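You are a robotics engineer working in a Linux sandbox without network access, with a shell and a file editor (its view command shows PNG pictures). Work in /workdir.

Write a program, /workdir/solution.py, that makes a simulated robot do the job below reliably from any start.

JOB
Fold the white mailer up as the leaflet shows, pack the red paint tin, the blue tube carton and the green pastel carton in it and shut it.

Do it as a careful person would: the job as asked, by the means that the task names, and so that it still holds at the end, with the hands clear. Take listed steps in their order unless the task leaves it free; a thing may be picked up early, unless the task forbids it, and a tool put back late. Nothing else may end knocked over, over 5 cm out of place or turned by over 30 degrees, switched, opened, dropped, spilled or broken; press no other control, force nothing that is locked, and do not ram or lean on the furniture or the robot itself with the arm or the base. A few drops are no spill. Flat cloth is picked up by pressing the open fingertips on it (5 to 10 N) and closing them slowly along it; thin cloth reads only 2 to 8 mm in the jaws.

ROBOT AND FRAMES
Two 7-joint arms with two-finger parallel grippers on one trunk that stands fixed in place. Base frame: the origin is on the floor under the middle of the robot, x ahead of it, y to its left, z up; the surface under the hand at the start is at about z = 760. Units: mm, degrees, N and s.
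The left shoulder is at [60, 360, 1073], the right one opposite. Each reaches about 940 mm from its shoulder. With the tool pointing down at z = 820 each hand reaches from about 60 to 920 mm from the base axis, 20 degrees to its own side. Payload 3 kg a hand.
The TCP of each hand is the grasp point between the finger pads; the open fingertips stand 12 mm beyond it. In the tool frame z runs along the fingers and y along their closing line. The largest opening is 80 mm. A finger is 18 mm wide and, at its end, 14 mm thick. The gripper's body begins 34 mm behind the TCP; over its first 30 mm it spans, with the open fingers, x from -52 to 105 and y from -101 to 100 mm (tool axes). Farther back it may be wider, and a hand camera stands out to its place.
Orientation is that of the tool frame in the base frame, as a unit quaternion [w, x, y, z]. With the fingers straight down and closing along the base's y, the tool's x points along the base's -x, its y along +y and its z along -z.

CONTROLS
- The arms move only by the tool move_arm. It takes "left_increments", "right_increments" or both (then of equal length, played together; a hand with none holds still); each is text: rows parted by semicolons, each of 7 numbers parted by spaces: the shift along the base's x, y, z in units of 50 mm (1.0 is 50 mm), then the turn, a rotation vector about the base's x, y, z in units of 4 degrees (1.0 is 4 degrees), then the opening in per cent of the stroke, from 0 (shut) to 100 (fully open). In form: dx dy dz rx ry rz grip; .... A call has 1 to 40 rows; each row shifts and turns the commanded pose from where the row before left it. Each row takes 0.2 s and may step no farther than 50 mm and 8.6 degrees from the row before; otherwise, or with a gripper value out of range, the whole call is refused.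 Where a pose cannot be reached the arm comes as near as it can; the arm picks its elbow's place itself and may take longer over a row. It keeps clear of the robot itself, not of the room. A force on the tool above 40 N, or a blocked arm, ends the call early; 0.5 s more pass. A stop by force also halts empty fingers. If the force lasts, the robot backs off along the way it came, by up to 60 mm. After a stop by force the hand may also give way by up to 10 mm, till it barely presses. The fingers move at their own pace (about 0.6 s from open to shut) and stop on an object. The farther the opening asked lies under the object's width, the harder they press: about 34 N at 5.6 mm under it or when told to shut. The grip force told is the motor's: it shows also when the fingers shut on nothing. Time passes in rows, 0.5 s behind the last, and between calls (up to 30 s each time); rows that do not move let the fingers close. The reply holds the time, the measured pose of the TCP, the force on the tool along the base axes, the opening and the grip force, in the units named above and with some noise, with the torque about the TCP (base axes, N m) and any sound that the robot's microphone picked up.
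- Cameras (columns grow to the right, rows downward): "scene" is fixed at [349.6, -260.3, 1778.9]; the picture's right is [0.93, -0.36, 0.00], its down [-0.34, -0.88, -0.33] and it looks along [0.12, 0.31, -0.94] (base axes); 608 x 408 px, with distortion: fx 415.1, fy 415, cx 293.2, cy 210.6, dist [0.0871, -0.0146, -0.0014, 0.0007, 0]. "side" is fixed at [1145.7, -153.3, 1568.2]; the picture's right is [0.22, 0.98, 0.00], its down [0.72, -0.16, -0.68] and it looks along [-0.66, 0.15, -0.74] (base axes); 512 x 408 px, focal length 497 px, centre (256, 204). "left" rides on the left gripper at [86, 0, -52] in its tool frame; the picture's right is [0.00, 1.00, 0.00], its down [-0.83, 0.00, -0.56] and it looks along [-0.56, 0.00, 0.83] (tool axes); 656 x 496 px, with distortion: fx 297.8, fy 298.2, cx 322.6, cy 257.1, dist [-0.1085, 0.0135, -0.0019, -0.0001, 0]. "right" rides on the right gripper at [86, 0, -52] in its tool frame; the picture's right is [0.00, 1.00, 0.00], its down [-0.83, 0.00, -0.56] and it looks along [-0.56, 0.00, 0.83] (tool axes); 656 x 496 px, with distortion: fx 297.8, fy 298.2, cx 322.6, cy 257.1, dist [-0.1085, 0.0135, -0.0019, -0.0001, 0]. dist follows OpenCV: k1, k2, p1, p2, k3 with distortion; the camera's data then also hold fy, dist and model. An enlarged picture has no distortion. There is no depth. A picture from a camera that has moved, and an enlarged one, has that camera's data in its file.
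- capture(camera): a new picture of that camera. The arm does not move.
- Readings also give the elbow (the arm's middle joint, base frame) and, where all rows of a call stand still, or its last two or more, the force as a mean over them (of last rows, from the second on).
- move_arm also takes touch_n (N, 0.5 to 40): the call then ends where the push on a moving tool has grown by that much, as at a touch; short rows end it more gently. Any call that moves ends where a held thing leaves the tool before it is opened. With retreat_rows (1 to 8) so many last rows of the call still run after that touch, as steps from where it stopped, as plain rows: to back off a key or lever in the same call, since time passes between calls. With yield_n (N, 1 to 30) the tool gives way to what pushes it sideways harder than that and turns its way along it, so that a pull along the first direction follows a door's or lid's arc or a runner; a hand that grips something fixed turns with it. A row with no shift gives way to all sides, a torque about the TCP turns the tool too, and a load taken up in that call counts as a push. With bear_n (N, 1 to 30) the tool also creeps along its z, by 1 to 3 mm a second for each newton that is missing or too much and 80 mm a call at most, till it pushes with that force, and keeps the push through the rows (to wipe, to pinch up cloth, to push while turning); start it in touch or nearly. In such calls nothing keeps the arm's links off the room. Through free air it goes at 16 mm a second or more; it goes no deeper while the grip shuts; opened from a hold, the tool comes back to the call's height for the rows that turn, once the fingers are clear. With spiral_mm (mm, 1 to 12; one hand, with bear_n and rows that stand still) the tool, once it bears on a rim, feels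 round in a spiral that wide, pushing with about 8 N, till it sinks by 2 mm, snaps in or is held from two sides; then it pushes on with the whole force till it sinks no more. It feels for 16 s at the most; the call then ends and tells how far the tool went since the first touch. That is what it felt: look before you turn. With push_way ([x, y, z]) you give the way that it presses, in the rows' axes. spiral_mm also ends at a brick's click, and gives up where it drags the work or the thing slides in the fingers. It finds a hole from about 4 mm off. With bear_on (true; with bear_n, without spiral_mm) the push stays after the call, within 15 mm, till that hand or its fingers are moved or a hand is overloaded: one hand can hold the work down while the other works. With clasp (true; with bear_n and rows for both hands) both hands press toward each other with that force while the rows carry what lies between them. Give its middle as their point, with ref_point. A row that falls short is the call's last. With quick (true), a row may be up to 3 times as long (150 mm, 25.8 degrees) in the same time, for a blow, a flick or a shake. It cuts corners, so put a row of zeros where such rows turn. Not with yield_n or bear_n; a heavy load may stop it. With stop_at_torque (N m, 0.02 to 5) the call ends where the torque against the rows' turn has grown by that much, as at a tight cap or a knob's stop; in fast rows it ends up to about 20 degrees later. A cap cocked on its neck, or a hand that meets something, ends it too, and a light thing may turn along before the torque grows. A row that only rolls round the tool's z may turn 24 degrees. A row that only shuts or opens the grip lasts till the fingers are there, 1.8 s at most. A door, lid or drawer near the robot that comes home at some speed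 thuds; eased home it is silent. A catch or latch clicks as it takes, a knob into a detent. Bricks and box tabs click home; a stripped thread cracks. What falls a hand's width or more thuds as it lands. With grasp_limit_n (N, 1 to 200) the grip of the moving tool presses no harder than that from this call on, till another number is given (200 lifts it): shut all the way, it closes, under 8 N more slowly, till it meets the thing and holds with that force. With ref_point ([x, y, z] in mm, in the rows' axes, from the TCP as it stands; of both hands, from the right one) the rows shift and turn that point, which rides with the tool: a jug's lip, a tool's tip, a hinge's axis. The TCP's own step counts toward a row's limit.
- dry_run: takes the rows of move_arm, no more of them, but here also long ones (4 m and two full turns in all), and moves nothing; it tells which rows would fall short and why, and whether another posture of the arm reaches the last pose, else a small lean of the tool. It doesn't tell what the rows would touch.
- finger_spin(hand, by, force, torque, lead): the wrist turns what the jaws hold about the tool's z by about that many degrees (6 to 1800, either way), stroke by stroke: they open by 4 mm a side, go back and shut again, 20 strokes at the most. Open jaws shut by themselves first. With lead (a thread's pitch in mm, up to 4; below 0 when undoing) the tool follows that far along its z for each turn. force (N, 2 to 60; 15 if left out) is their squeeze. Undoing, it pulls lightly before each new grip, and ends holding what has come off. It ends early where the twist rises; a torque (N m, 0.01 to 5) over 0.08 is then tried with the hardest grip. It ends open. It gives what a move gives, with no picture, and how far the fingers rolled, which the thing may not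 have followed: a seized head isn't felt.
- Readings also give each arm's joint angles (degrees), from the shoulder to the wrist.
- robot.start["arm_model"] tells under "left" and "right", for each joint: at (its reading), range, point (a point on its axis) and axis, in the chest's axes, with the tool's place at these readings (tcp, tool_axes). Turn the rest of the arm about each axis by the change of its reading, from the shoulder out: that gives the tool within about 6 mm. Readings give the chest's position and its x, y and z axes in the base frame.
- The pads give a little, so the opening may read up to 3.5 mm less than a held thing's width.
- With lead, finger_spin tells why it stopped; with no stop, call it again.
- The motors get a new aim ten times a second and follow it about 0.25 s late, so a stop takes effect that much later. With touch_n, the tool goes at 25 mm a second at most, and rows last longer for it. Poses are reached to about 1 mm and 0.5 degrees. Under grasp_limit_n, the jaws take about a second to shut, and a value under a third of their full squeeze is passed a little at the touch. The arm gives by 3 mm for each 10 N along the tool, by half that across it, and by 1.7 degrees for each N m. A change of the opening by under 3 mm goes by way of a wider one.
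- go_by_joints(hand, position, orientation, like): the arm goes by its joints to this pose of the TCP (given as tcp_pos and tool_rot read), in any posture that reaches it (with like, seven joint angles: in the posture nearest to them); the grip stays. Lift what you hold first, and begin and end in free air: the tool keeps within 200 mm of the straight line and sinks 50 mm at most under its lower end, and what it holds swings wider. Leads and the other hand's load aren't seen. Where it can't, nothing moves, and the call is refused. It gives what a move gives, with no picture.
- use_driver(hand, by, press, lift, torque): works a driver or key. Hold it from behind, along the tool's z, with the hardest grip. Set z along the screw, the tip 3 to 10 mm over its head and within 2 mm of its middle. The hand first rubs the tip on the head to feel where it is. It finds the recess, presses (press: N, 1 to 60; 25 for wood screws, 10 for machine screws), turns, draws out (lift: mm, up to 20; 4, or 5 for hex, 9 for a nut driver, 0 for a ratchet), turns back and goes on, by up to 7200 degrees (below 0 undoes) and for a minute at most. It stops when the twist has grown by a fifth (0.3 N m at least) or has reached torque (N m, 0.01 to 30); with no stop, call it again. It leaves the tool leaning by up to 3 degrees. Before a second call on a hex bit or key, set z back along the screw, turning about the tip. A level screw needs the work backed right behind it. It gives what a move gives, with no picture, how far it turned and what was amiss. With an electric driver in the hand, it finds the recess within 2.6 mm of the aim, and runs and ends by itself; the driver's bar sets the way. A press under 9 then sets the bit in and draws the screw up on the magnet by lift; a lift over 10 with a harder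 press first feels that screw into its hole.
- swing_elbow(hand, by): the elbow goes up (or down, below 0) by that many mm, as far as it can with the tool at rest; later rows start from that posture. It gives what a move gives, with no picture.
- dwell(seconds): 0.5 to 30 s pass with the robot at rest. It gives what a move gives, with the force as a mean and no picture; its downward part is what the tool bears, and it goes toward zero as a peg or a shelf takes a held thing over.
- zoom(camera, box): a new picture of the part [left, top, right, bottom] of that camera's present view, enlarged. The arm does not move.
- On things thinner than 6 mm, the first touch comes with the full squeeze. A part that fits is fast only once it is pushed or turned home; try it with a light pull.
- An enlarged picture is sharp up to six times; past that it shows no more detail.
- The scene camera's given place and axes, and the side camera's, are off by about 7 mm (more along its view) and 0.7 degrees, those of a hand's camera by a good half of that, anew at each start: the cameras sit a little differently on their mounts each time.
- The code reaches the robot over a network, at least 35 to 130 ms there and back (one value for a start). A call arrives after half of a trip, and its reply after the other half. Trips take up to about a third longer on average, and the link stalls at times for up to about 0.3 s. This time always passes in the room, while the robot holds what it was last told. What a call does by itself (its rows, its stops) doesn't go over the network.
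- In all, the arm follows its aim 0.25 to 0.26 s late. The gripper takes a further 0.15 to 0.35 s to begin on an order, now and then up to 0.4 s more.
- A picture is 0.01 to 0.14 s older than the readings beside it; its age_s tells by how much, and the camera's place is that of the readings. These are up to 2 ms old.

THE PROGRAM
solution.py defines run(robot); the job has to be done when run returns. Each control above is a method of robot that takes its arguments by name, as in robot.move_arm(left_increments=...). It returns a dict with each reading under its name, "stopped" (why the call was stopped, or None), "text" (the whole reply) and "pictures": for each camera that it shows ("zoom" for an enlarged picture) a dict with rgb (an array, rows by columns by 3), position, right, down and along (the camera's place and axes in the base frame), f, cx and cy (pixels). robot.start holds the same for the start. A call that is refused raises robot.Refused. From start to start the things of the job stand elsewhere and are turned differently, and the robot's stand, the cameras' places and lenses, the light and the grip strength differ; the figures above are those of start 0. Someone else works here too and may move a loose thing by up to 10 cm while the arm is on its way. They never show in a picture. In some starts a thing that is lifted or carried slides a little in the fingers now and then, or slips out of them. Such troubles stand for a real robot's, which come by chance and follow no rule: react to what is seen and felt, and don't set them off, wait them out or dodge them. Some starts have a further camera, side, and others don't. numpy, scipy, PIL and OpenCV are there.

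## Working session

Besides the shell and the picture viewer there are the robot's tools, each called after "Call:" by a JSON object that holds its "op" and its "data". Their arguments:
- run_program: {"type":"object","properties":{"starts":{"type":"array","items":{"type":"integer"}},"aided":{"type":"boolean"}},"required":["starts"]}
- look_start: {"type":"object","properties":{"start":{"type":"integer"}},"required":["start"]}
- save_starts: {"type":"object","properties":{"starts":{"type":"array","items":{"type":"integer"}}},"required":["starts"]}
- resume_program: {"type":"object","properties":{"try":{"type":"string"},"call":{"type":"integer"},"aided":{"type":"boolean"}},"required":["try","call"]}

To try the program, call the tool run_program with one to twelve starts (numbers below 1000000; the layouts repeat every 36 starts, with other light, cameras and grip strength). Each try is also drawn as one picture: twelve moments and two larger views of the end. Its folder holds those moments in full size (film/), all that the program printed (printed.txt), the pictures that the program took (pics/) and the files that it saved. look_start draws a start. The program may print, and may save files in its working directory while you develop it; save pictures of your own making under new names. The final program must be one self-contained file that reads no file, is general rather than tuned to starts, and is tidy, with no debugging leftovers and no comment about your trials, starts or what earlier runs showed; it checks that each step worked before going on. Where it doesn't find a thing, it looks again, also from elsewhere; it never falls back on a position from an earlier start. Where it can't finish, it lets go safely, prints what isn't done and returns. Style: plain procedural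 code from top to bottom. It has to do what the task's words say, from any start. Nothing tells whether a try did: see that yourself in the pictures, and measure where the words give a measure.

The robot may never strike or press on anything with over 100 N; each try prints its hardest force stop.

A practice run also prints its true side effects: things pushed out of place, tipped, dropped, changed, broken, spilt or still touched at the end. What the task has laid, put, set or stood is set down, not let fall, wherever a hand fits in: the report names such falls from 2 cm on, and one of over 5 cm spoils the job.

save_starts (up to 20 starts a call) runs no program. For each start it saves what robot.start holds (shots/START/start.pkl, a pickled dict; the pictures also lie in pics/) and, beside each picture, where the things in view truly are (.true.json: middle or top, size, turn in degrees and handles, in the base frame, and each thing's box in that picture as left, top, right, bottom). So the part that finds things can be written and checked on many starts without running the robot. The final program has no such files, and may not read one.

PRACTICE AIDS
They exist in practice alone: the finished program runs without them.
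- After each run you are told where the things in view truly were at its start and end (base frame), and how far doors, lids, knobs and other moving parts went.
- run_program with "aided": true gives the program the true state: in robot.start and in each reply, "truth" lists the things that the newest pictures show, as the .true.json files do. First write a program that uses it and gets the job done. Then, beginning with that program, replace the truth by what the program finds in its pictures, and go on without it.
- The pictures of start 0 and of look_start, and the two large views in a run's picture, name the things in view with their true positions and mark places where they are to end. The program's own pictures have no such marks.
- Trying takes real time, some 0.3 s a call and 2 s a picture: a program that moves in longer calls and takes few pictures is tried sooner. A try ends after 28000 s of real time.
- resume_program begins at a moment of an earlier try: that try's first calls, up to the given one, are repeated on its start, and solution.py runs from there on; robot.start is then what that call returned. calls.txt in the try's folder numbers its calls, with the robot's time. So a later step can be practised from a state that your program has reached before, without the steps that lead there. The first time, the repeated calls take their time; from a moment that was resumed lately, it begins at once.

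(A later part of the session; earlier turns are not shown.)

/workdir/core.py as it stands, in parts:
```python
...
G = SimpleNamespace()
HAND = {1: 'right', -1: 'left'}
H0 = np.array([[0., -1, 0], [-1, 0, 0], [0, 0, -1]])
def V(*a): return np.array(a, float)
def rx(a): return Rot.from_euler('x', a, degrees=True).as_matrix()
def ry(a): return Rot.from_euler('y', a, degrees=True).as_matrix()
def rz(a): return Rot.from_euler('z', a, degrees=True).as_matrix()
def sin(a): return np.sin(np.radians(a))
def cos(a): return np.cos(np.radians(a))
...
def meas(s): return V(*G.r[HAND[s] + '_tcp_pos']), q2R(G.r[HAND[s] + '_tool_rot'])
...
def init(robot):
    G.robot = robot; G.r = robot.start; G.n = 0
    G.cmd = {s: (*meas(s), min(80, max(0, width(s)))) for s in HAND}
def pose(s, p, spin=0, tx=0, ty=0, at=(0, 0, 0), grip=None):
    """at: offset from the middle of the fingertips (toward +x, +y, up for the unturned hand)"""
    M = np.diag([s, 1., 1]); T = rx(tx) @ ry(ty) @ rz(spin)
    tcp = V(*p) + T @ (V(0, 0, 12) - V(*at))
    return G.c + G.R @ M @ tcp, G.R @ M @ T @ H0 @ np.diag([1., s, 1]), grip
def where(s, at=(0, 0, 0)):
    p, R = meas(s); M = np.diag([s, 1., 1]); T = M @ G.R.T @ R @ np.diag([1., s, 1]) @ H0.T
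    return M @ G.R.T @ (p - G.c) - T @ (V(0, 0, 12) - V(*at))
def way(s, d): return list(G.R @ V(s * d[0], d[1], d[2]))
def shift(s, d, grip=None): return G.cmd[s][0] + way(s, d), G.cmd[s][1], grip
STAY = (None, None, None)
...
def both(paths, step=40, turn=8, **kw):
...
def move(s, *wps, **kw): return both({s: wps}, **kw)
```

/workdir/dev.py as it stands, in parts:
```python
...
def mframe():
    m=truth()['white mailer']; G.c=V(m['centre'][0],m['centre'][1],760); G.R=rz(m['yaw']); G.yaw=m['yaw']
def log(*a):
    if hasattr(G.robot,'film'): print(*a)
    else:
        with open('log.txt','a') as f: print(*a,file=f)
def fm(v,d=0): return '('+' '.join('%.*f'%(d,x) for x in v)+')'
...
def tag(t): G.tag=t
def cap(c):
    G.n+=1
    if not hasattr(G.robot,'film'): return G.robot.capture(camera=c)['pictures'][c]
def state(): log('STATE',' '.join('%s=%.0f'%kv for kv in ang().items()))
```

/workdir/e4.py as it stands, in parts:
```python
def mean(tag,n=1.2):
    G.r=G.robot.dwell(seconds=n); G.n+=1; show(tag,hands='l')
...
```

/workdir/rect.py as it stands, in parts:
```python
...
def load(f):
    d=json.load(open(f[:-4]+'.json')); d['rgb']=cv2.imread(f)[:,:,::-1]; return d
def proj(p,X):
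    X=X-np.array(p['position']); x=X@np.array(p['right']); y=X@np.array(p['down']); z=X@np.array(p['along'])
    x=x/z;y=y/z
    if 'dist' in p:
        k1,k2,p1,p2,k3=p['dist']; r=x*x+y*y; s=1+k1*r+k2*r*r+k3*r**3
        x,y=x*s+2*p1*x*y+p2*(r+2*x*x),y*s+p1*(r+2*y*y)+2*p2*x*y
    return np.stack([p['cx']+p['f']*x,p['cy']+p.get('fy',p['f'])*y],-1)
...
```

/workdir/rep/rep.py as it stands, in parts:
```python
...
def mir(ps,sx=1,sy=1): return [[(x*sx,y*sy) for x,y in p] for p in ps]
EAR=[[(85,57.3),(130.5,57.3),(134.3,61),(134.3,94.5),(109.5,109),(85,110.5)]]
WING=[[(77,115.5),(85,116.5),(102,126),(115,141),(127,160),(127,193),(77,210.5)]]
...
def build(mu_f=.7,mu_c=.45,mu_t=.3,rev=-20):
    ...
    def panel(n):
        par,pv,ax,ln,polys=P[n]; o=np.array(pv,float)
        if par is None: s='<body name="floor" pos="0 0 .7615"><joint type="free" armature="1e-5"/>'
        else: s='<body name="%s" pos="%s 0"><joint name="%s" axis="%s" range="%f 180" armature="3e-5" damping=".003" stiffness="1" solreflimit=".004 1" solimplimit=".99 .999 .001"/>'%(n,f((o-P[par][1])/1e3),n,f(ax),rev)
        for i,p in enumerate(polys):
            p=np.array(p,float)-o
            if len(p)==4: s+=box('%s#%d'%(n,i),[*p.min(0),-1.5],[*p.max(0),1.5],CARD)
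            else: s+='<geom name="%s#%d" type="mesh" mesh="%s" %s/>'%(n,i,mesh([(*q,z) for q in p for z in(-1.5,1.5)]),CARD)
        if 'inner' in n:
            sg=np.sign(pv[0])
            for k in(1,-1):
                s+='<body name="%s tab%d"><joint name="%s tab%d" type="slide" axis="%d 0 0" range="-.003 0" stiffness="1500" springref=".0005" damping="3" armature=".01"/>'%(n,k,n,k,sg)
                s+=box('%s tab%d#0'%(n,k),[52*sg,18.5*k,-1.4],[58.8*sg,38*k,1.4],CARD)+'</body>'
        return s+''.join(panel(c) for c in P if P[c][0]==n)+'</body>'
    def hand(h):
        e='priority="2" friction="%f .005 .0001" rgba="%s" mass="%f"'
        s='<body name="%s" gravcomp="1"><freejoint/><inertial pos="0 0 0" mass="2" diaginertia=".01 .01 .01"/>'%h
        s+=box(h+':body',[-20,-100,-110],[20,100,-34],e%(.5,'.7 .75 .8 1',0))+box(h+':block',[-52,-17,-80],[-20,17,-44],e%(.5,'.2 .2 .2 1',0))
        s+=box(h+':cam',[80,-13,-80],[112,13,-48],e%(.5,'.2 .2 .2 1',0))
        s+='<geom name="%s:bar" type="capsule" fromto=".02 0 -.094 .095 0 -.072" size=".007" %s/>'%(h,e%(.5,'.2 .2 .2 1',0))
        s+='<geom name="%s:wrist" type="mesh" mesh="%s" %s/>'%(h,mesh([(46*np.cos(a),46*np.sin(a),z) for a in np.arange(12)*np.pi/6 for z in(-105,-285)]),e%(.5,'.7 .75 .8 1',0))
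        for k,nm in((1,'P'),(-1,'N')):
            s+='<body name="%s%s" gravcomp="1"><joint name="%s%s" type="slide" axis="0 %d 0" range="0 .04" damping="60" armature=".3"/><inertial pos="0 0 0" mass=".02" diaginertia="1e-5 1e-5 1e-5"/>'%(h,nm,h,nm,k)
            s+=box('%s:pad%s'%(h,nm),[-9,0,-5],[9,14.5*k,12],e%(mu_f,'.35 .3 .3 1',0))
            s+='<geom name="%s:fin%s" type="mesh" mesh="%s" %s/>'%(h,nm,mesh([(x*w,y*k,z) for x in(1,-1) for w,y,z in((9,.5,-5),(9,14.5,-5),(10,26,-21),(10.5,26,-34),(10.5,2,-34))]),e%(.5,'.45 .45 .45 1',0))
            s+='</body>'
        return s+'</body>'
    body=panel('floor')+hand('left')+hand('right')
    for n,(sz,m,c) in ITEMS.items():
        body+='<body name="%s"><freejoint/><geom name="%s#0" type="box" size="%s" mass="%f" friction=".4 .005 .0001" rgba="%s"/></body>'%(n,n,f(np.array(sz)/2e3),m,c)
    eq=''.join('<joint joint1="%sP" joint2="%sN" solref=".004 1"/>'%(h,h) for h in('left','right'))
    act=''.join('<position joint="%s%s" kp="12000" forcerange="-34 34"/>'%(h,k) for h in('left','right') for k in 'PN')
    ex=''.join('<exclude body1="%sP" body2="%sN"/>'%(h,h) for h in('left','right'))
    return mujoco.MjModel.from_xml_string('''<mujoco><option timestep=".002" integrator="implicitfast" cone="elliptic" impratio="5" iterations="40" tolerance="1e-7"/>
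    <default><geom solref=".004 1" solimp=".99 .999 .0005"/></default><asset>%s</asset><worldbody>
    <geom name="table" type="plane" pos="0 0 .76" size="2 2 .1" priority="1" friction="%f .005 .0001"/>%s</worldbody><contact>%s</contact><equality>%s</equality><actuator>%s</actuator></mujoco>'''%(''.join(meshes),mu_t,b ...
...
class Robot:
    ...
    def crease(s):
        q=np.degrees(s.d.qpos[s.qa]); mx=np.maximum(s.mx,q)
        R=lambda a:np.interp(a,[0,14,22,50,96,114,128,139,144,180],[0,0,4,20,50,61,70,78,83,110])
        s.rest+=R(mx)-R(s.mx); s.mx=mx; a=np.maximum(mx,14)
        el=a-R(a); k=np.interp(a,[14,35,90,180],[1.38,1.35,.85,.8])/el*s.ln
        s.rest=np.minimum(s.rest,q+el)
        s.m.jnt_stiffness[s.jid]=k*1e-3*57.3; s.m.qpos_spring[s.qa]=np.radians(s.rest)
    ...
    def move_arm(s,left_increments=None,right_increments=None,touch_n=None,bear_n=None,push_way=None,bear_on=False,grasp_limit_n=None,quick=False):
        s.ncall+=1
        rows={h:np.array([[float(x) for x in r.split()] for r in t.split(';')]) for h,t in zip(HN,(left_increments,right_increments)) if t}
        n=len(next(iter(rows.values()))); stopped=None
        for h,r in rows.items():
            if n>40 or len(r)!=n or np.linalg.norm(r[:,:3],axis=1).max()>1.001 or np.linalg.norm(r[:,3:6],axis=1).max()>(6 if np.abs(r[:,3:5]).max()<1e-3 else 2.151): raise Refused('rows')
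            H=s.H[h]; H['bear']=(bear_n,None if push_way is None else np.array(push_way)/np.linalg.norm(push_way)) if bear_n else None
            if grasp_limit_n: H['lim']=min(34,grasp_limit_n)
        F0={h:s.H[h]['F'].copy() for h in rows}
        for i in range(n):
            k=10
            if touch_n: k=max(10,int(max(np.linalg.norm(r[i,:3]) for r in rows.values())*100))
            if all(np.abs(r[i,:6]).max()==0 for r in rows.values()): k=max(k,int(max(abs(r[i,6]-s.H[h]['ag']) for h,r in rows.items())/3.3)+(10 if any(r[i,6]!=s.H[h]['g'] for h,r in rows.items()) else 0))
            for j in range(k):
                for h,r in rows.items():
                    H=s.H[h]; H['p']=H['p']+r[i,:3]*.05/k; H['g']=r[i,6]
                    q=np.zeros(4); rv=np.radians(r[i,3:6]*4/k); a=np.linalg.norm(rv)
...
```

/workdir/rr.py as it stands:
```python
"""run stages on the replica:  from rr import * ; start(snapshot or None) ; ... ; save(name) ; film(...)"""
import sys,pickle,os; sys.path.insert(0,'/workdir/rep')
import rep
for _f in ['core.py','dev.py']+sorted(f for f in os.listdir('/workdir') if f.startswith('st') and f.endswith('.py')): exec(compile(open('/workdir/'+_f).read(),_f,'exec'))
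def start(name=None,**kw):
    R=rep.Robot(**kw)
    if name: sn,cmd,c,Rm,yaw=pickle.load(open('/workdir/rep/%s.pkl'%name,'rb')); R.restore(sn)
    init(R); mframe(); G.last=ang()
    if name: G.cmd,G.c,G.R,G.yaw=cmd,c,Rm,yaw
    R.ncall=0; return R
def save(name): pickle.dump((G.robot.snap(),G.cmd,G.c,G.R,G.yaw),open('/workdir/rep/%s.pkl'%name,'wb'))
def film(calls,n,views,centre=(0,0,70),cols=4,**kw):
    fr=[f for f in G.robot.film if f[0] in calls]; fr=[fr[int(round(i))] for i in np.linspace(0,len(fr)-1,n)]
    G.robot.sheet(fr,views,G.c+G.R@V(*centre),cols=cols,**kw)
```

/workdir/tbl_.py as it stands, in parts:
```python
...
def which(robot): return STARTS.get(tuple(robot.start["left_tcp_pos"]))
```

```bash
cd /workdir && python3 - <<'EOF'
s=open('rep/rep.py').read()
s=s.replace('impratio="5"','impratio="10" noslip_iterations="3"').replace('mu_f=.7','mu_f=.9')
s=s.replace("H=s.H[h]; H['bear']=(bear_n,","H=s.H[h]\n            if H['bear']: H['p']=s.d.qpos[H['qa']:H['qa']+3].copy()\n            H['bear']=(bear_n,")
s=s.replace("(-.004","(-.004").replace('range="0 .04" damping="60"','range="0 .04" solreflimit=".004 1" solimplimit=".99 .999 .001" damping="60"')
open('rep/rep.py','w').write(s)
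EOF
cat > st1.py <<'EOF'
def press(s, force=20, n=7):
    move(s, *[STAY] * n, bear_n=force, push_way=[0, 0, -1], bear_on=True)

def lift_edge(s, d, length, force, first, rest, last):
    """Fingertips shut, just outside a flat panel's edge; d points to the crease."""
    d = V(*d); push = dict(push_way=way(s, d))
    def arc(a0, a1, start):
        return [(start + way(s, d * length * (cos(a0) - cos(a)) + V(0, 0, length * (sin(a) - sin(a0)))), None, None) for a in np.linspace(a0, a1, 7)[1:]]
    move(s, shift(s, (0, 0, -16)), step=4, touch_n=2)
    move(s, shift(s, (0, 0, .4)))
    move(s, *[STAY] * 6, bear_n=force[0], **push)
    low = G.cmd[s][0]; up = arc(0, first, low); step = length / 20
    move(s, *up, step=step, bear_n=force[1], **push)
    move(s, *[(p - way(s, d * k), None, None) for (p, _, _), k in zip(up[-2::-1], (0, 1, 2, 3, 4))], (low - way(s, d * 3) + V(0, 0, 1), None, None), step=2 * step)
    move(s, *[STAY] * 5, bear_n=force[0], **push)
    move(s, *arc(rest, last, G.cmd[s][0]), step=step, bear_n=force[1], **push)

def front_wall():
    tag('F')
    both({1: [pose(1, (78, 25, 150), 90, grip=80), pose(1, (78, 25, 60), 180), pose(1, (78, 25, 8), 180)],
          -1: [pose(-1, (50, -127, 60), grip=0), pose(-1, (50, -127, 8))]})
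    press(1, 22)
    lift_edge(-1, (0, 1, 0), 58.5, (9, 9), 30, 8, 48)
    move(-1, *[pose(-1, (50, y, z), tx=b) for y, z, b in ((-92, 39, 8), (-78, 42, 15), (-62, 40, 18), (-45, 33, 18), (-33, 27, 18), (-28, 20, 18))], step=7)
    move(-1, pose(-1, (50, -40, 32), tx=18), pose(-1, (50, -100, 32), tx=18), pose(-1, (50, -110, 90), tx=10), step=20)

def hold_side(s):
    move(s, pose(s, (170, -17, 110), 90, ty=25, at=(9, 0, 0), grip=40), pose(s, (145, -17, 8), 90, ty=25, at=(9, 0, 0)))
    press(s, 20)

def back_wall():
    tag('B')
    move(1, shift(1, (0, 0, 90)), pose(1, (100, 150, 120), 90, grip=0), pose(1, (0, 286, 80)))
    hold_side(-1)
    move(1, pose(1, (-20, 285, 8)))
    lift_edge(1, (0, -1, 0), 216.5, (5, 3), 27, 3, 40)
    arc = [pose(1, (-20, 54 + r * cos(a), 1.5 + r * sin(a)), at=(0, -9, 0), tx=b) for a, r, b in ((50, 205, 0), (60, 203, 0), (70, 202, 0), (80, 200, 0), (90, 200, 0), (100, 198, 0), (110, 195, 0), (120, 190, 0), (130, 185, 0), (140, 180, 0), (146, 180, 0))]
    move(1, *arc, step=15)
    move(1, *arc[-2:2:-1], pose(1, (-20, 150, 215)), pose(1, (-20, 160, 260)), step=25)
EOF
cat > t1.py <<'EOF'
from rr import *
start(); front_wall(); save('F'); back_wall(); save('B'); state()
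film(range(19,30),8,[(70,20)],(0,60,110),scale=.75)
EOF
time python3 t1.py
```

```text
#1 t6 F (0 0 0)0/0 |  | r(78.0 25.0 8.3) F(0.0 0.0 0.0) l(50.0 -127.0 8.0) F(-0.0 0.0 0.0)
#2 t8  (0 0 0)0/0 |  | r(78.0 25.0 3.0) F(0.0 0.0 22.5)
#3 t9  (0 0 0)0/0 |  | l(50.0 -127.0 -0.0) F(-0.0 0.0 0.1) STOP touch
#4 t9  (0 0 0)0/0 |  | l(50.0 -127.0 0.4) F(0.0 0.0 0.0)
#5 t11  (0 1 0)0/0 |  | l(50.6 -120.0 0.4) F(4.1 -9.1 0.1)
#6 t14  (0 1 0)0/0 | fw=30 | l(50.4 -112.4 29.7) F(2.7 -8.7 0.3)
#7 t16  (0 1 0)0/0 | fw=8 | l(50.2 -121.6 1.4) F(0.0 -0.0 -0.0)
#8 t17  (0 2 0)-1/0 |  | l(50.6 -119.0 1.7) F(2.5 -8.9 1.1)
#9 t21  (0 2 0)-1/0 | fw=49 | l(50.4 -99.9 37.8) F(1.1 -8.2 3.8)
#10 t25  (-1 4 0)-2/0 | fw=137 lfe=-3 rfe=-3 | l(50.1 -29.9 25.4) F(2.2 -14.6 20.2) l:padN>fw:25
#11 t26  (-1 5 0)-2/0 | fw=76 lfe=-0 rfe=-0 | l(49.9 -108.6 88.6) F(0.0 -0.0 0.0) l:padN>fw:24
#12 t32 B (-1 5 0)-2/0 |  | r(0.3 286.5 80.0) F(0.0 0.0 0.0)
#13 t36  (0 5 0)-2/0 |  | l(145.0 -24.6 7.3) F(0.0 -0.0 0.0)
#14 t38  (-1 5 0)-2/0 |  | l(145.5 -24.6 6.4) F(-2.7 -0.2 19.8) l:padP>lwt:21
#15 t39  (-1 5 0)-2/0 |  | r(-19.7 285.6 8.4) F(0.0 0.0 0.0)
#16 t40  (-1 5 0)-2/0 |  | r(-19.8 285.6 3.0) F(-0.0 0.0 0.3) STOP touch
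#17 t40  (-1 5 0)-2/0 |  | r(-19.8 285.6 3.3) F(-0.0 -0.0 0.0)
#18 t42  (-2 5 0)-2/0 |  | r(-19.8 277.8 3.3) F(-0.0 -0.0 0.0)
#19 t45  (-2 5 0)-2/0 |  | r(-19.8 245.2 101.5) F(-0.0 -0.0 0.0)
#20 t47  (-2 5 0)-2/0 |  | r(-19.8 280.3 4.6) F(-0.0 -0.0 0.0)
#21 t48  (-2 5 0)-2/0 |  | r(-19.8 273.5 4.4) F(-0.0 -0.0 0.0)
#22 t52  (-2 5 0)-2/0 |  | r(-19.8 210.6 132.2) F(-0.0 -0.0 0.0)
#23 t59  (-2 5 0)-2/0 |  | r(-20.0 -86.6 102.3) F(-0.0 -0.0 0.0)
#24 t63  (-2 5 0)-2/0 |  | r(-20.0 159.5 259.8) F(-0.0 -0.0 0.0)
STATE bw=-0 fw=76 lbe=-0 lfe=-0 liw=0 llw=-0 low=-0 lwt=-0 lid=0 rbe=0 rfe=-0 riw=0 rlw=0 row=0 rwt=-0 tf=-0
real	0m13.613s
user	0m13.439s
sys	0m0.092s
```

```bash
cd /workdir && python3 - <<'EOF'
s=open('rep/rep.py').read()
s=s.replace("EAR=[[(85,57.3),(130.5,57.3)","EAR=[[(85,59),(100,57.5),(130.5,57.3)").replace('mu_t=.3','mu_t=.35').replace('armature="1e-5"/>\'','armature="1e-4"/>\'')
open('rep/rep.py','w').write(s)
s=open('core.py').read()
s=s.replace("""T = rx(tx) @ ry(ty) @ rz(spin)
    tcp = V(*p) + T @ (V(0, 0, 12) - V(*at))
    return G.c + G.R @ M @ tcp, G.R @ M @ T @ H0""","""T = rx(tx) @ ry(ty)
    tcp = V(*p) + T @ (V(0, 0, 12) - V(*at))
    return G.c + G.R @ M @ tcp, G.R @ M @ T @ rz(spin) @ H0""")
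s=s.replace("""def where(s, at=(0, 0, 0)):
    p, R = meas(s); M = np.diag([s, 1., 1]); T = M @ G.R.T @ R @ np.diag([1., s, 1]) @ H0.T
    return M @ G.R.T @ (p - G.c) - T @ (V(0, 0, 12) - V(*at))""","""def where(s):
    p, R = meas(s)
    return G.R.T @ (p + 12 * R[:, 2] - G.c) * (s, 1, 1)""")
open('core.py','w').write(s)
s=open('st1.py').read()
s=s.replace("    tag('B')\n    move(1, shift(1, (0, 0, 90)), pose(1, (100, 150, 120), 90, grip=0), pose(1, (0, 286, 80)))\n","    tag('B')\n    move(1, shift(1, (0, 0, 90)), pose(1, (100, 150, 120), 90, grip=0), pose(1, (0, 286, 80)))\n    mframe()\n")
open('st1.py','w').write(s)
EOF
time python3 t1.py | tail -18
```

```text
#8 t17  (0 2 0)-1/0 |  | l(50.5 -119.0 1.7) F(2.2 -8.8 1.1)
#9 t21  (0 2 0)-1/0 | fw=49 | l(50.3 -100.0 37.9) F(0.9 -8.2 3.8)
#10 t25  (0 3 0)-1/0 | fw=147 lfe=-4 rfe=-4 | l(49.6 -27.8 20.4) F(-1.5 -5.7 4.3) l:padN>fw:13
#11 t26  (0 4 0)-1/0 | fw=85 lfe=-0 rfe=-0 | l(49.9 -108.6 88.6) F(0.0 -0.0 0.0)
#12 t32 B (0 4 0)-1/0 |  | r(0.3 286.4 80.0) F(0.0 0.0 0.0)
#13 t36  (0 0 0)0/0 |  | l(136.8 -15.6 11.1) F(0.0 -0.0 0.0)
#14 t38  (0 0 0)0/0 |  | l(137.0 -15.6 6.7) F(-5.3 0.1 20.2)
#15 t39  (0 0 0)0/0 |  | r(-19.7 285.5 8.4) F(0.0 0.0 0.0)
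#16 t40  (0 0 0)0/0 |  | r(-19.8 285.6 0.0) F(-0.0 -0.0 0.1) STOP touch
#17 t40  (-1 0 0)0/0 |  | r(-19.8 285.6 0.4) F(-0.0 -0.0 0.0)
#18 t42  (-1 0 0)0/0 |  | r(-19.5 279.2 0.4) F(1.7 5.5 0.1)
#19 t45  (-1 0 0)0/0 |  | r(-19.8 253.9 98.6) F(0.0 0.0 -0.0)
#20 t47  (-1 0 0)0/0 |  | r(-19.5 281.8 1.7) F(0.0 0.0 -0.0)
#21 t48  (-1 -1 0)0/0 |  | r(-19.3 279.0 1.5) F(1.7 4.8 0.0)
#22 t52  (-1 -1 0)0/0 | lid=3 | r(-19.5 231.0 129.3) F(0.0 0.0 0.0)
#23 t59  (-1 -1 0)0/0 |  | r(-20.0 -86.6 102.3) F(0.0 0.0 0.0)
#24 t64  (-1 -1 0)0/0 |  | r(-20.0 159.5 259.8) F(0.0 0.0 0.0)
STATE bw=0 fw=85 lbe=-0 lfe=-0 liw=-0 llw=-0 low=-0 lwt=0 lid=3 rbe=-0 rfe=-0 riw=0 rlw=-0 row=-0 rwt=-0 tf=-0
real	0m12.612s
user	0m12.684s
sys	0m0.059s
```

```bash
cd /workdir && python3 - <<'EOF'
s=open('st1.py').read()
a=s.index('def lift_edge'); b=s.index('def front_wall')
s=s[:a]+'''def lift_edge(s, d, length, force, give, first, rest, last):
    """Fingertips shut, just outside a flat panel's edge; d points to the crease."""
    d = V(*way(s, d)); push = dict(bear_n=force, push_way=list(d)); step = length / 20
    def arc(a0, a1):
        a = np.linspace(a0, a1, 9)[1:]
        ahead = length * (cos(a0) - cos(a)) + give * np.minimum(1, (a - a0) / 18)
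        return [(G.cmd[s][0] + d * u + V(0, 0, z), None, None) for u, z in zip(ahead, length * (sin(a) - sin(a0)))]
    move(s, shift(s, (0, 0, -16)), step=4, touch_n=2)
    move(s, shift(s, (0, 0, .4)))
    move(s, *[STAY] * 6, **push)
    low = G.cmd[s][0]; up = arc(0, first)
    move(s, *up, step=step, **({} if give else push))
    move(s, *[(p - d * min(k, 4), None, None) for k, (p, _, _) in enumerate(up[-2::-1])], (low - d * 3 + V(0, 0, 1), None, None), step=2 * step)
    move(s, *[STAY] * 5, **push)
    move(s, *arc(rest, last), step=step, **({} if give else push))

'''+s[b:]
s=s.replace('58.5, (9, 9), 30, 8, 48','58.5, 9, 0, 30, 8, 48').replace('216.5, (5, 3), 27, 3, 40','216.5, 4, 2.5, 27, 3, 40')
open('st1.py','w').write(s)
EOF
time python3 t1.py | tail -9
```

```text
#17 t41  (-1 0 0)0/0 |  | r(-19.8 285.6 0.4) F(-0.0 -0.0 0.0)
#18 t43  (-1 0 0)0/0 |  | r(-19.8 279.4 0.4) F(0.0 0.9 0.0)
#19 t47  (-1 -1 1)0/0 | bw=14 lid=17 tf=6 | r(-19.7 253.2 98.7) F(0.8 3.1 0.3)
#20 t49  (-1 -1 0)0/0 | bw=-0 lid=1 tf=-0 | r(-19.8 281.8 1.5) F(0.0 0.0 -0.0)
#21 t50  (-1 -1 0)0/0 |  | r(-19.6 278.6 1.4) F(1.1 4.4 -0.0)
#22 t54  (-1 -2 0)-1/0 | bw=12 lid=34 tf=5 | r(-19.7 225.5 129.3) F(0.6 2.2 0.4)
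#23 t61  (-1 -2 0)-1/0 | bw=33 lid=45 tf=-0 | r(-20.2 -86.8 102.2) F(-0.0 0.0 0.0)
#24 t65  (-1 -2 0)-1/0 |  | r(-20.2 159.4 259.7) F(-0.0 0.0 0.0)
STATE bw=34 fw=85 lbe=-0 lfe=-0 liw=-0 llw=-0 low=-0 lwt=0 lid=46 rbe=-0 rfe=-0 riw=0 rlw=-0 row=-0 rwt=-0 tf=-0
real	0m12.800s
user	0m12.905s
sys	0m0.051s
```

```bash
cd /workdir && cat > st1.py <<'EOF'
def press(s, force=20, n=7):
    move(s, *[STAY] * n, bear_n=force, push_way=[0, 0, -1], bear_on=True)

def meet_edge(s, d, force):
    move(s, shift(s, (0, 0, -16)), step=4, touch_n=2)
    move(s, shift(s, (0, 0, .4)))
    move(s, *[STAY] * 6, bear_n=force, push_way=way(s, d))

def arc_up(s, d, length, a0, a1, give=0):
    a = np.linspace(a0, a1, 2 + int((a1 - a0) / 4))[1:]
    r = length - give * np.minimum(1, (a - a0) / 18)
    return [shift(s, V(*d) * u + V(0, 0, z)) for u, z in zip(length * cos(a0) - r * cos(a), r * sin(a) - length * sin(a0))]

def front_wall():
    tag('F')
    both({1: [pose(1, (78, 25, 150), 90, grip=80), pose(1, (78, 25, 60), 180), pose(1, (78, 25, 8), 180)],
          -1: [pose(-1, (50, -127, 60), grip=0), pose(-1, (50, -127, 8))]})
    press(1, 22)
    d = V(0, 1, 0); push = dict(bear_n=9, push_way=way(-1, d))
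    meet_edge(-1, d, 9)
    low = shift(-1, (0, -3, 1))
    move(-1, *arc_up(-1, d, 58.5, 0, 30), step=3, **push)
    move(-1, shift(-1, (0, -9, -14)), low, step=8)
    move(-1, *[STAY] * 5, **push)
    move(-1, *arc_up(-1, d, 58.5, 8, 48), step=3, **push)
    move(-1, *[pose(-1, (50, y, z), tx=b) for y, z, b in ((-92, 39, 8), (-78, 42, 15), (-62, 40, 18), (-45, 33, 18), (-33, 27, 18), (-28, 20, 18))], step=7)
    move(-1, pose(-1, (50, -40, 32), tx=18), pose(-1, (50, -100, 32), tx=18), pose(-1, (50, -110, 90), tx=10), step=20)

def hold_side(s):
    move(s, pose(s, (170, -17, 110), 90, ty=25, at=(9, 0, 0), grip=40), pose(s, (145, -17, 8), 90, ty=25, at=(9, 0, 0)))
    press(s, 20)

def back_wall():
    tag('B')
    move(1, shift(1, (0, 0, 90)), pose(1, (100, 150, 120), 90, grip=0), pose(1, (0, 286, 80)))
    mframe()
    hold_side(-1)
    move(1, pose(1, (-20, 285, 8)))
    meet_edge(1, (0, -1, 0), 4)
    up = arc_up(1, (0, -1, 0), 216.5, 0, 88, 2.5)
    move(1, *up, step=12)
    move(1, *up[-2:len(up) // 2:-1], pose(1, (-20, 245, 170), tx=-10), pose(1, (-20, 240, 142), tx=-10), step=25)
    arc = [pose(1, (-20, 54 + r * cos(a), 1.5 + r * sin(a)), at=(0, -9, 0), tx=b) for a, r, b in ((44, 206, -10), (50, 204, -10), (60, 203, -10), (70, 202, -5), (80, 200, 0), (90, 200, 0), (100, 198, 0), (110, 195, 0), (120, 190, 0), (130, 185, 0), (140, 180, 0), (146, 180, 0))]
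    move(1, *arc, step=15)
    move(1, *arc[-2:3:-1], pose(1, (-20, 150, 215)), pose(1, (-20, 160, 260)), step=25)

def back_ear(s):
    tag('be')
    def at(a, spin, lean, z, r=39, off=1.5):
        p = V(85, 56, z) + r * V(cos(a), -sin(a), 0) + off * V(sin(a), cos(a), 0)
        return pose(s, p, spin, tx=lean * cos(spin), ty=lean * sin(spin), at=rz(spin) @ V(40, 9, 0), grip=80)
    first = at(0, 90, 25, 24, off=16)
    over = lambda d: (first[0] + way(s, d), first[1], 80)
    move(s, over((90, 0, 200)), over((60, 0, 30)), over((20, 0, 0)), first)
    arc = [at(*k) for k in ((0, 90, 25, 24), (20, 75, 25, 24), (40, 55, 25, 24), (60, 35, 20, 24), (80, 10, 12, 24), (100, 0, 10, 24), (120, 0, 12, 24), (140, 0, 16, 26), (158, 0, 20, 28))]
    move(s, *arc, step=7, turn=6)
    move(s, *arc[-2:4:-1], step=12)
    move(s, shift(s, (22, -8, 0)), shift(s, (22, -30, 70)), step=25)

def front_ear(s):
    tag('fe')
    def at(a, r=38, off=1.5):
        p = V(85, -56, 20) + r * V(cos(a), sin(a), 0) + off * V(sin(a), -cos(a), 0)
        return pose(s, p, ty=12, at=(-14.5, 9 if a <= 90 else -9, 0), grip=0)
    first = at(0, 32, 16)
    move(s, (first[0] + V(0, 0, 80), *first[1:]), first)
    arc = [at(0, 32), at(20, 36), at(40), at(60, 42), at(85, 44), at(100, 28), at(120, 34), at(140), at(158)]
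    move(s, *arc, step=7)
    move(s, *arc[-2:4:-1], step=12)
    move(s, shift(s, (22, 0, 0)), shift(s, (22, -10, 80)), step=25)
EOF
cat > t1.py <<'EOF'
from rr import *
start('F'); back_wall(); save('B'); state()
move(1,pose(1,(230,120,260)))
n=G.n; back_ear(1); front_ear(1); state(); save('E1')
film(range(n+2,n+4),8,[(20,50)],(70,20,60),scale=1.1)
EOF
time python3 t1.py | tail -18
```

```text
#5 t41  (0 0 0)0/0 |  | r(-19.8 285.6 0.0) F(-0.0 -0.0 0.1) STOP touch
#6 t41  (-1 0 0)0/0 |  | r(-19.8 285.6 0.4) F(-0.0 -0.0 0.0)
#7 t43  (-1 0 0)0/0 |  | r(-19.8 279.4 0.4) F(0.0 0.9 0.0)
#9 t53  (-1 -1 0)0/0 | bw=74 lid=18 tf=5 | r(-19.8 69.9 215.3) F(-0.3 0.9 3.5)
#10 t56  (-1 -1 0)0/0 | bw=31 lid=3 tf=-0 | r(-20.0 239.4 142.2) F(0.0 0.0 0.0)
#11 t64  (-1 -1 0)0/0 |  | r(-20.0 -86.8 102.2) F(0.0 0.0 0.0)
#12 t68  (-1 -1 0)0/0 |  | r(-20.0 159.3 259.7) F(0.0 0.0 0.0)
STATE bw=31 fw=85 lbe=-0 lfe=-0 liw=-0 llw=-0 low=-0 lwt=0 lid=3 rbe=-0 rfe=-0 riw=0 rlw=-0 row=-0 rwt=-0 tf=-0
#13 t70  (-1 -1 0)0/0 |  | r(229.7 119.4 260.0) F(0.0 0.0 0.0)
#14 t74 be (-1 -1 0)0/0 | bw=29 rbe=-2 | r(132.5 31.3 20.3) F(0.4 -0.1 0.2)
#15 t80  (-1 -1 0)0/0 | bw=31 rbe=-0 | r(9.4 30.8 24.9) F(0.0 -0.0 0.0) r:finP>rfe:2 r:finP>fw:4 r:body>fw:26
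#16 t82  (-1 -1 0)0/0 |  | r(39.6 7.8 22.4) F(0.0 -0.0 0.0)
#17 t83  (-1 -1 0)0/0 |  | r(61.7 -22.1 92.2) F(0.0 -0.0 0.0)
#18 t84 fe (-1 -1 0)0/0 |  | r(131.2 -81.7 17.5) F(0.0 -0.0 0.0)
#19 t89  (-2 3 0)1/0 | fw=79 rfe=162 | r(64.8 -31.9 17.1) F(1.3 0.8 0.1) r:finP>rfe:11
#20 t91  (-2 3 0)1/0 | fw=81 rfe=106 | r(95.8 -19.8 17.0) F(0.2 0.2 0.0) r:finP>rfe:1
#21 t92  (-2 3 0)1/0 | fw=85 rfe=97 | r(117.8 -29.8 96.7) F(0.0 0.0 0.0)
STATE bw=31 fw=85 lbe=-0 lfe=-0 liw=-0 llw=-0 low=-0 lwt=0 lid=3 rbe=-0 rfe=97 riw=0 rlw=-0 row=-0 rwt=-0 tf=-0
real	0m7.716s
user	0m7.735s
sys	0m0.087s
```

```bash
cd /workdir && python3 - <<'EOF'
import json,glob,collections
names=collections.Counter()
for s in range(36):
    th={}
    for f in glob.glob(f'shots/{s}/pics/*.true.json'):
        for t in json.load(open(f))['things']: th[t['name']]=t
    o=[f"{n}{[int(x) for x in t.get('centre',t.get('top'))]}" for n,t in th.items() if not n.startswith('white mailer') and n.split()[0] not in('red','blue','green')]
    if s<6: print(s,o)
    names.update(n for n in th)
print(names)
EOF
cat rect.py; cat > v1.py <<'EOF'
from rect import *
import sys
ims=[]
for s in map(int,sys.argv[1:]):
    p=load(f'shots/{s}/pics/000_side.png'); q=load(f'shots/{s}/pics/000_scene.png')
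    xs=np.arange(1150,250,-3.); ys=np.arange(700,-700,-3.); Y,X=np.meshgrid(ys,xs); P=np.stack([X,Y,0*X+761],-1)
    uv=proj(q,P).astype(np.float32); o=cv2.remap(q['rgb'][:,:,::-1].copy(),uv[...,0],uv[...,1],cv2.INTER_LINEAR)
    o=np.clip(o*(110/o.mean()),0,255).astype(np.uint8)
    for x in range(300,1150,100): cv2.putText(o,'-%d'%x,(0,int((1150-x)/3)+4),0,.35,(0,255,255),1)
    for y in range(-600,700,200): cv2.putText(o,'|%d'%y,(int((700-y)/3)-2,296),0,.35,(0,255,255),1)
    cv2.putText(o,str(s),(430,16),0,.6,(0,0,255),2); ims.append(o)
cv2.imwrite('v/o.png',np.vstack([np.hstack(ims[i:i+4]) for i in range(0,len(ims),4)]))
EOF
python3 v1.py 0 1 3 6 8 12 13 15 16 21 26 27 28 31 33 35
```

```text
0 []
1 ['watercolour set lid[734, -325, 779]', 'pocket watercolour set[735, -325, 768]', 'empty half pan[695, -435, 767]']
2 []
3 ['watercolour set lid[835, -275, 779]']
4 []
5 []
Counter({'white mailer': 36, 'red paint tin': 36, 'white mailer inside': 36, 'blue tube carton': 36, 'green pastel carton': 36, 'white mailer left wall top': 32, 'white mailer left back ear': 31, 'white mailer left inner wall': 30, 'white mailer left outer wall': 30, 'white mailer right wall top': 28, 'white mailer right inner wall': 27, 'white mailer left front ear': 26, 'white mailer right front ear': 25, 'white mailer left lid wing': 24, 'white mailer back wall': 22, 'white mailer right outer wall': 19, 'white mailer lid': 19, 'white mailer front wall': 19, 'white mailer right back ear': 16, 'white mailer tuck flap': 14, 'white mailer right lid wing': 13, 'watercolour set lid': 9, 'pocket watercolour set': 7, 'empty half pan': 4, 'mailer leaflet': 1})
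import json,glob,cv2,numpy as np
from lib import *
def load(f):
    d=json.load(open(f[:-4]+'.json')); d['rgb']=cv2.imread(f)[:,:,::-1]; return d
def proj(p,X):
    X=X-np.array(p['position']); x=X@np.array(p['right']); y=X@np.array(p['down']); z=X@np.array(p['along'])
    x=x/z;y=y/z
    if 'dist' in p:
        k1,k2,p1,p2,k3=p['dist']; r=x*x+y*y; s=1+k1*r+k2*r*r+k3*r**3
        x,y=x*s+2*p1*x*y+p2*(r+2*x*x),y*s+p1*(r+2*y*y)+2*p2*x*y
    return np.stack([p['cx']+p['f']*x,p['cy']+p.get('fy',p['f'])*y],-1)
if __name__=='__main__':
    G.c=V(513,66,760);G.R=rz(-82)
    s=4; xs=np.arange(-230,230,1/s); ys=np.arange(290,-130,-1/s)
    X,Y=np.meshgrid(xs,ys); P=np.stack([X,Y,X*0+4],-1)@G.R.T+G.c
    out=np.zeros(X.shape+(3,),np.uint8)
    for f in ['runs/005_start0/pics/002_left.png']+sorted(glob.glob('runs/005_start0/pics/*zoom.png')):
        p=load(f); uv=proj(p,P).astype(np.float32); m=(uv[...,0]>1)&(uv[...,0]<654)&(uv[...,1]>1)&(uv[...,1]<494)
        out[m]=cv2.remap(p['rgb'][:,:,::-1].copy(),uv[...,0],uv[...,1],cv2.INTER_CUBIC)[m]
    cv2.imwrite('v/rect_raw.png',out)
    o=out.copy()
    for x in range(-220,230,20): cv2.line(o,((x+230)*s,0),((x+230)*s,1680),(255,0,0),1); cv2.putText(o,str(x),((x+230)*s+2,14),0,.5,(0,0,255),2)
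    for y in range(-120,290,20): cv2.line(o,(0,(290-y)*s),(1840,(290-y)*s),(255,0,0),1); cv2.putText(o,str(y),(2,(290-y)*s-2),0,.5,(0,0,255),2)
    cv2.imwrite('v/o.png',o)
    hsv=cv2.cvtColor(cv2.GaussianBlur(out,(5,5),0),cv2.COLOR_BGR2LAB)
    m=((hsv[...,2]<135)&(hsv[...,0]>110)&(hsv[...,1]<132)).astype(np.uint8); m=cv2.morphologyEx(m,cv2.MORPH_OPEN,np.ones((7,7),np.uint8))
    cs,_=cv2.findContours(m,cv2.RETR_LIST,cv2.CHAIN_APPROX_NONE); c=max(cs,key=len); a=cv2.approxPolyDP(c,2.5,True)[:,0]
    print([(round(u/s-230,1),round(290-v/s,1)) for u,v in a.tolist()])
```

View /workdir/v/o.png

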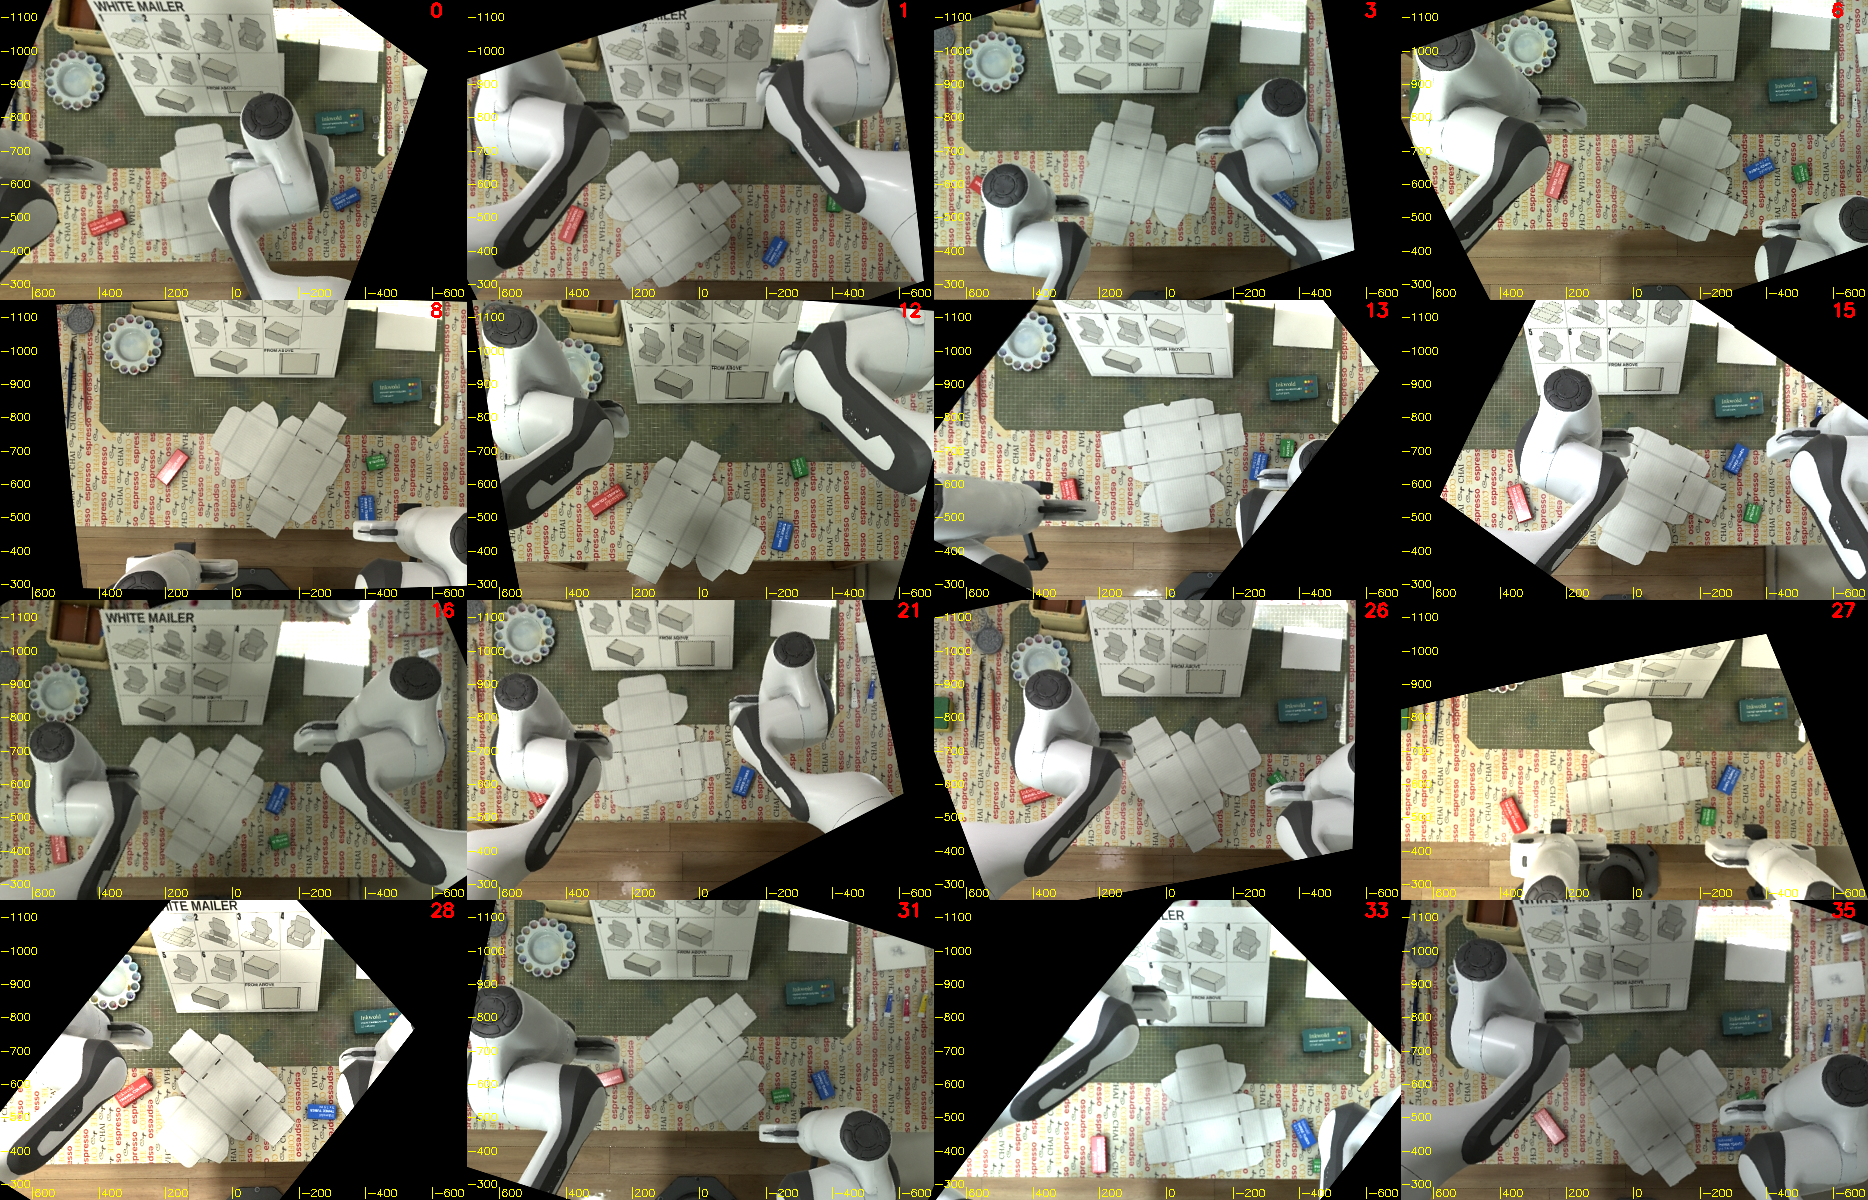

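```bash
cd /workdir && cat tbl_.py | head -c 600; cat > mk.sh <<'EOF'
#!/bin/bash
cat core.py dev.py tbl_.py st1.py "$@" > solution.py
EOF
cat > e5.py <<'EOF'
EDGE={1:320,3:409,12:372,13:465,27:424,0:365}
def drag(edge,ymid):
    mframe(); p=G.c+G.R@V(0,50,0); turn=(-90-G.yaw+180)%360-180
    s=1 if p[1]<0 else -1
    DOWN=np.diag([-1.,1,-1]); R0=rz(-turn/2)@DOWN
    o=-s; move(o,(V(450,-o*400,1050),DOWN,80))
    move(s,(p+V(0,0,120),R0,80),(p+V(0,0,22),R0,80))
    move(s,*[STAY]*7,bear_n=10,push_way=[0,0,-1])
    q=V(edge+139,ymid,G.cmd[s][0][2]); tag('shift')
    move(s,(q,None,None),step=15,bear_n=10,push_way=[0,0,-1])
    n=int(abs(turn)/25)+1
    for k in range(1,n+1):
        tag('turn %.0f'%(turn*k/n)); move(s,(q,rz(turn*k/n)@R0,None),turn=4,bear_n=10,push_way=[0,0,-1]); log(fm(G.r[HAND[s]+'_torque'],2))
    log(G.r['text'][:700])
    z=G.cmd[s][0].copy(); move(s,(z+V(0,0,100),None,None)); log('rise',meas(s)[0]-z)
    mframe(); log(G.c,G.yaw,q)
def run(robot):
    init(robot); k=which(robot); drag(EDGE[k%36],{1:85,3:130,12:20,13:0}[k]); cap('scene')
EOF
./mk.sh e5.py
```

```text
STARTS={(488.9, 300.2, 1031.3): 3, (504.9, 273.6, 1025.2): 75, (491.8, 336.0, 1088.6): 39, (535.6, 287.8, 1038.0): 23, (662.8, 33.4, 1039.1): 33, (406.9, 56.2, 1061.7): 8, (605.1, 145.5, 1063.8): 5, (607.0, 240.8, 1065.4): 17, (626.1, 210.7, 1024.0): 35, (490.4, 236.0, 1050.0): 147, (587.0, 193.3, 1040.1): 26, (536.8, 213.5, 1024.5): 27, (518.4, 272.6, 1101.6): 21, (506.7, 252.1, 1042.0): 9, (644.5, 122.0, 1087.3): 2, (498.4, 128.0, 1035.3): 11, (652.5, 232.9, 1018.8): 25, (505.2, 113.6, 1093.9): 13, (659.8, 126.7, 1097.6): 6, (561.6, 221.3, 1014.2): 14, (593.2, 288.7, 1098.2): 19, (407.8, 46.
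```

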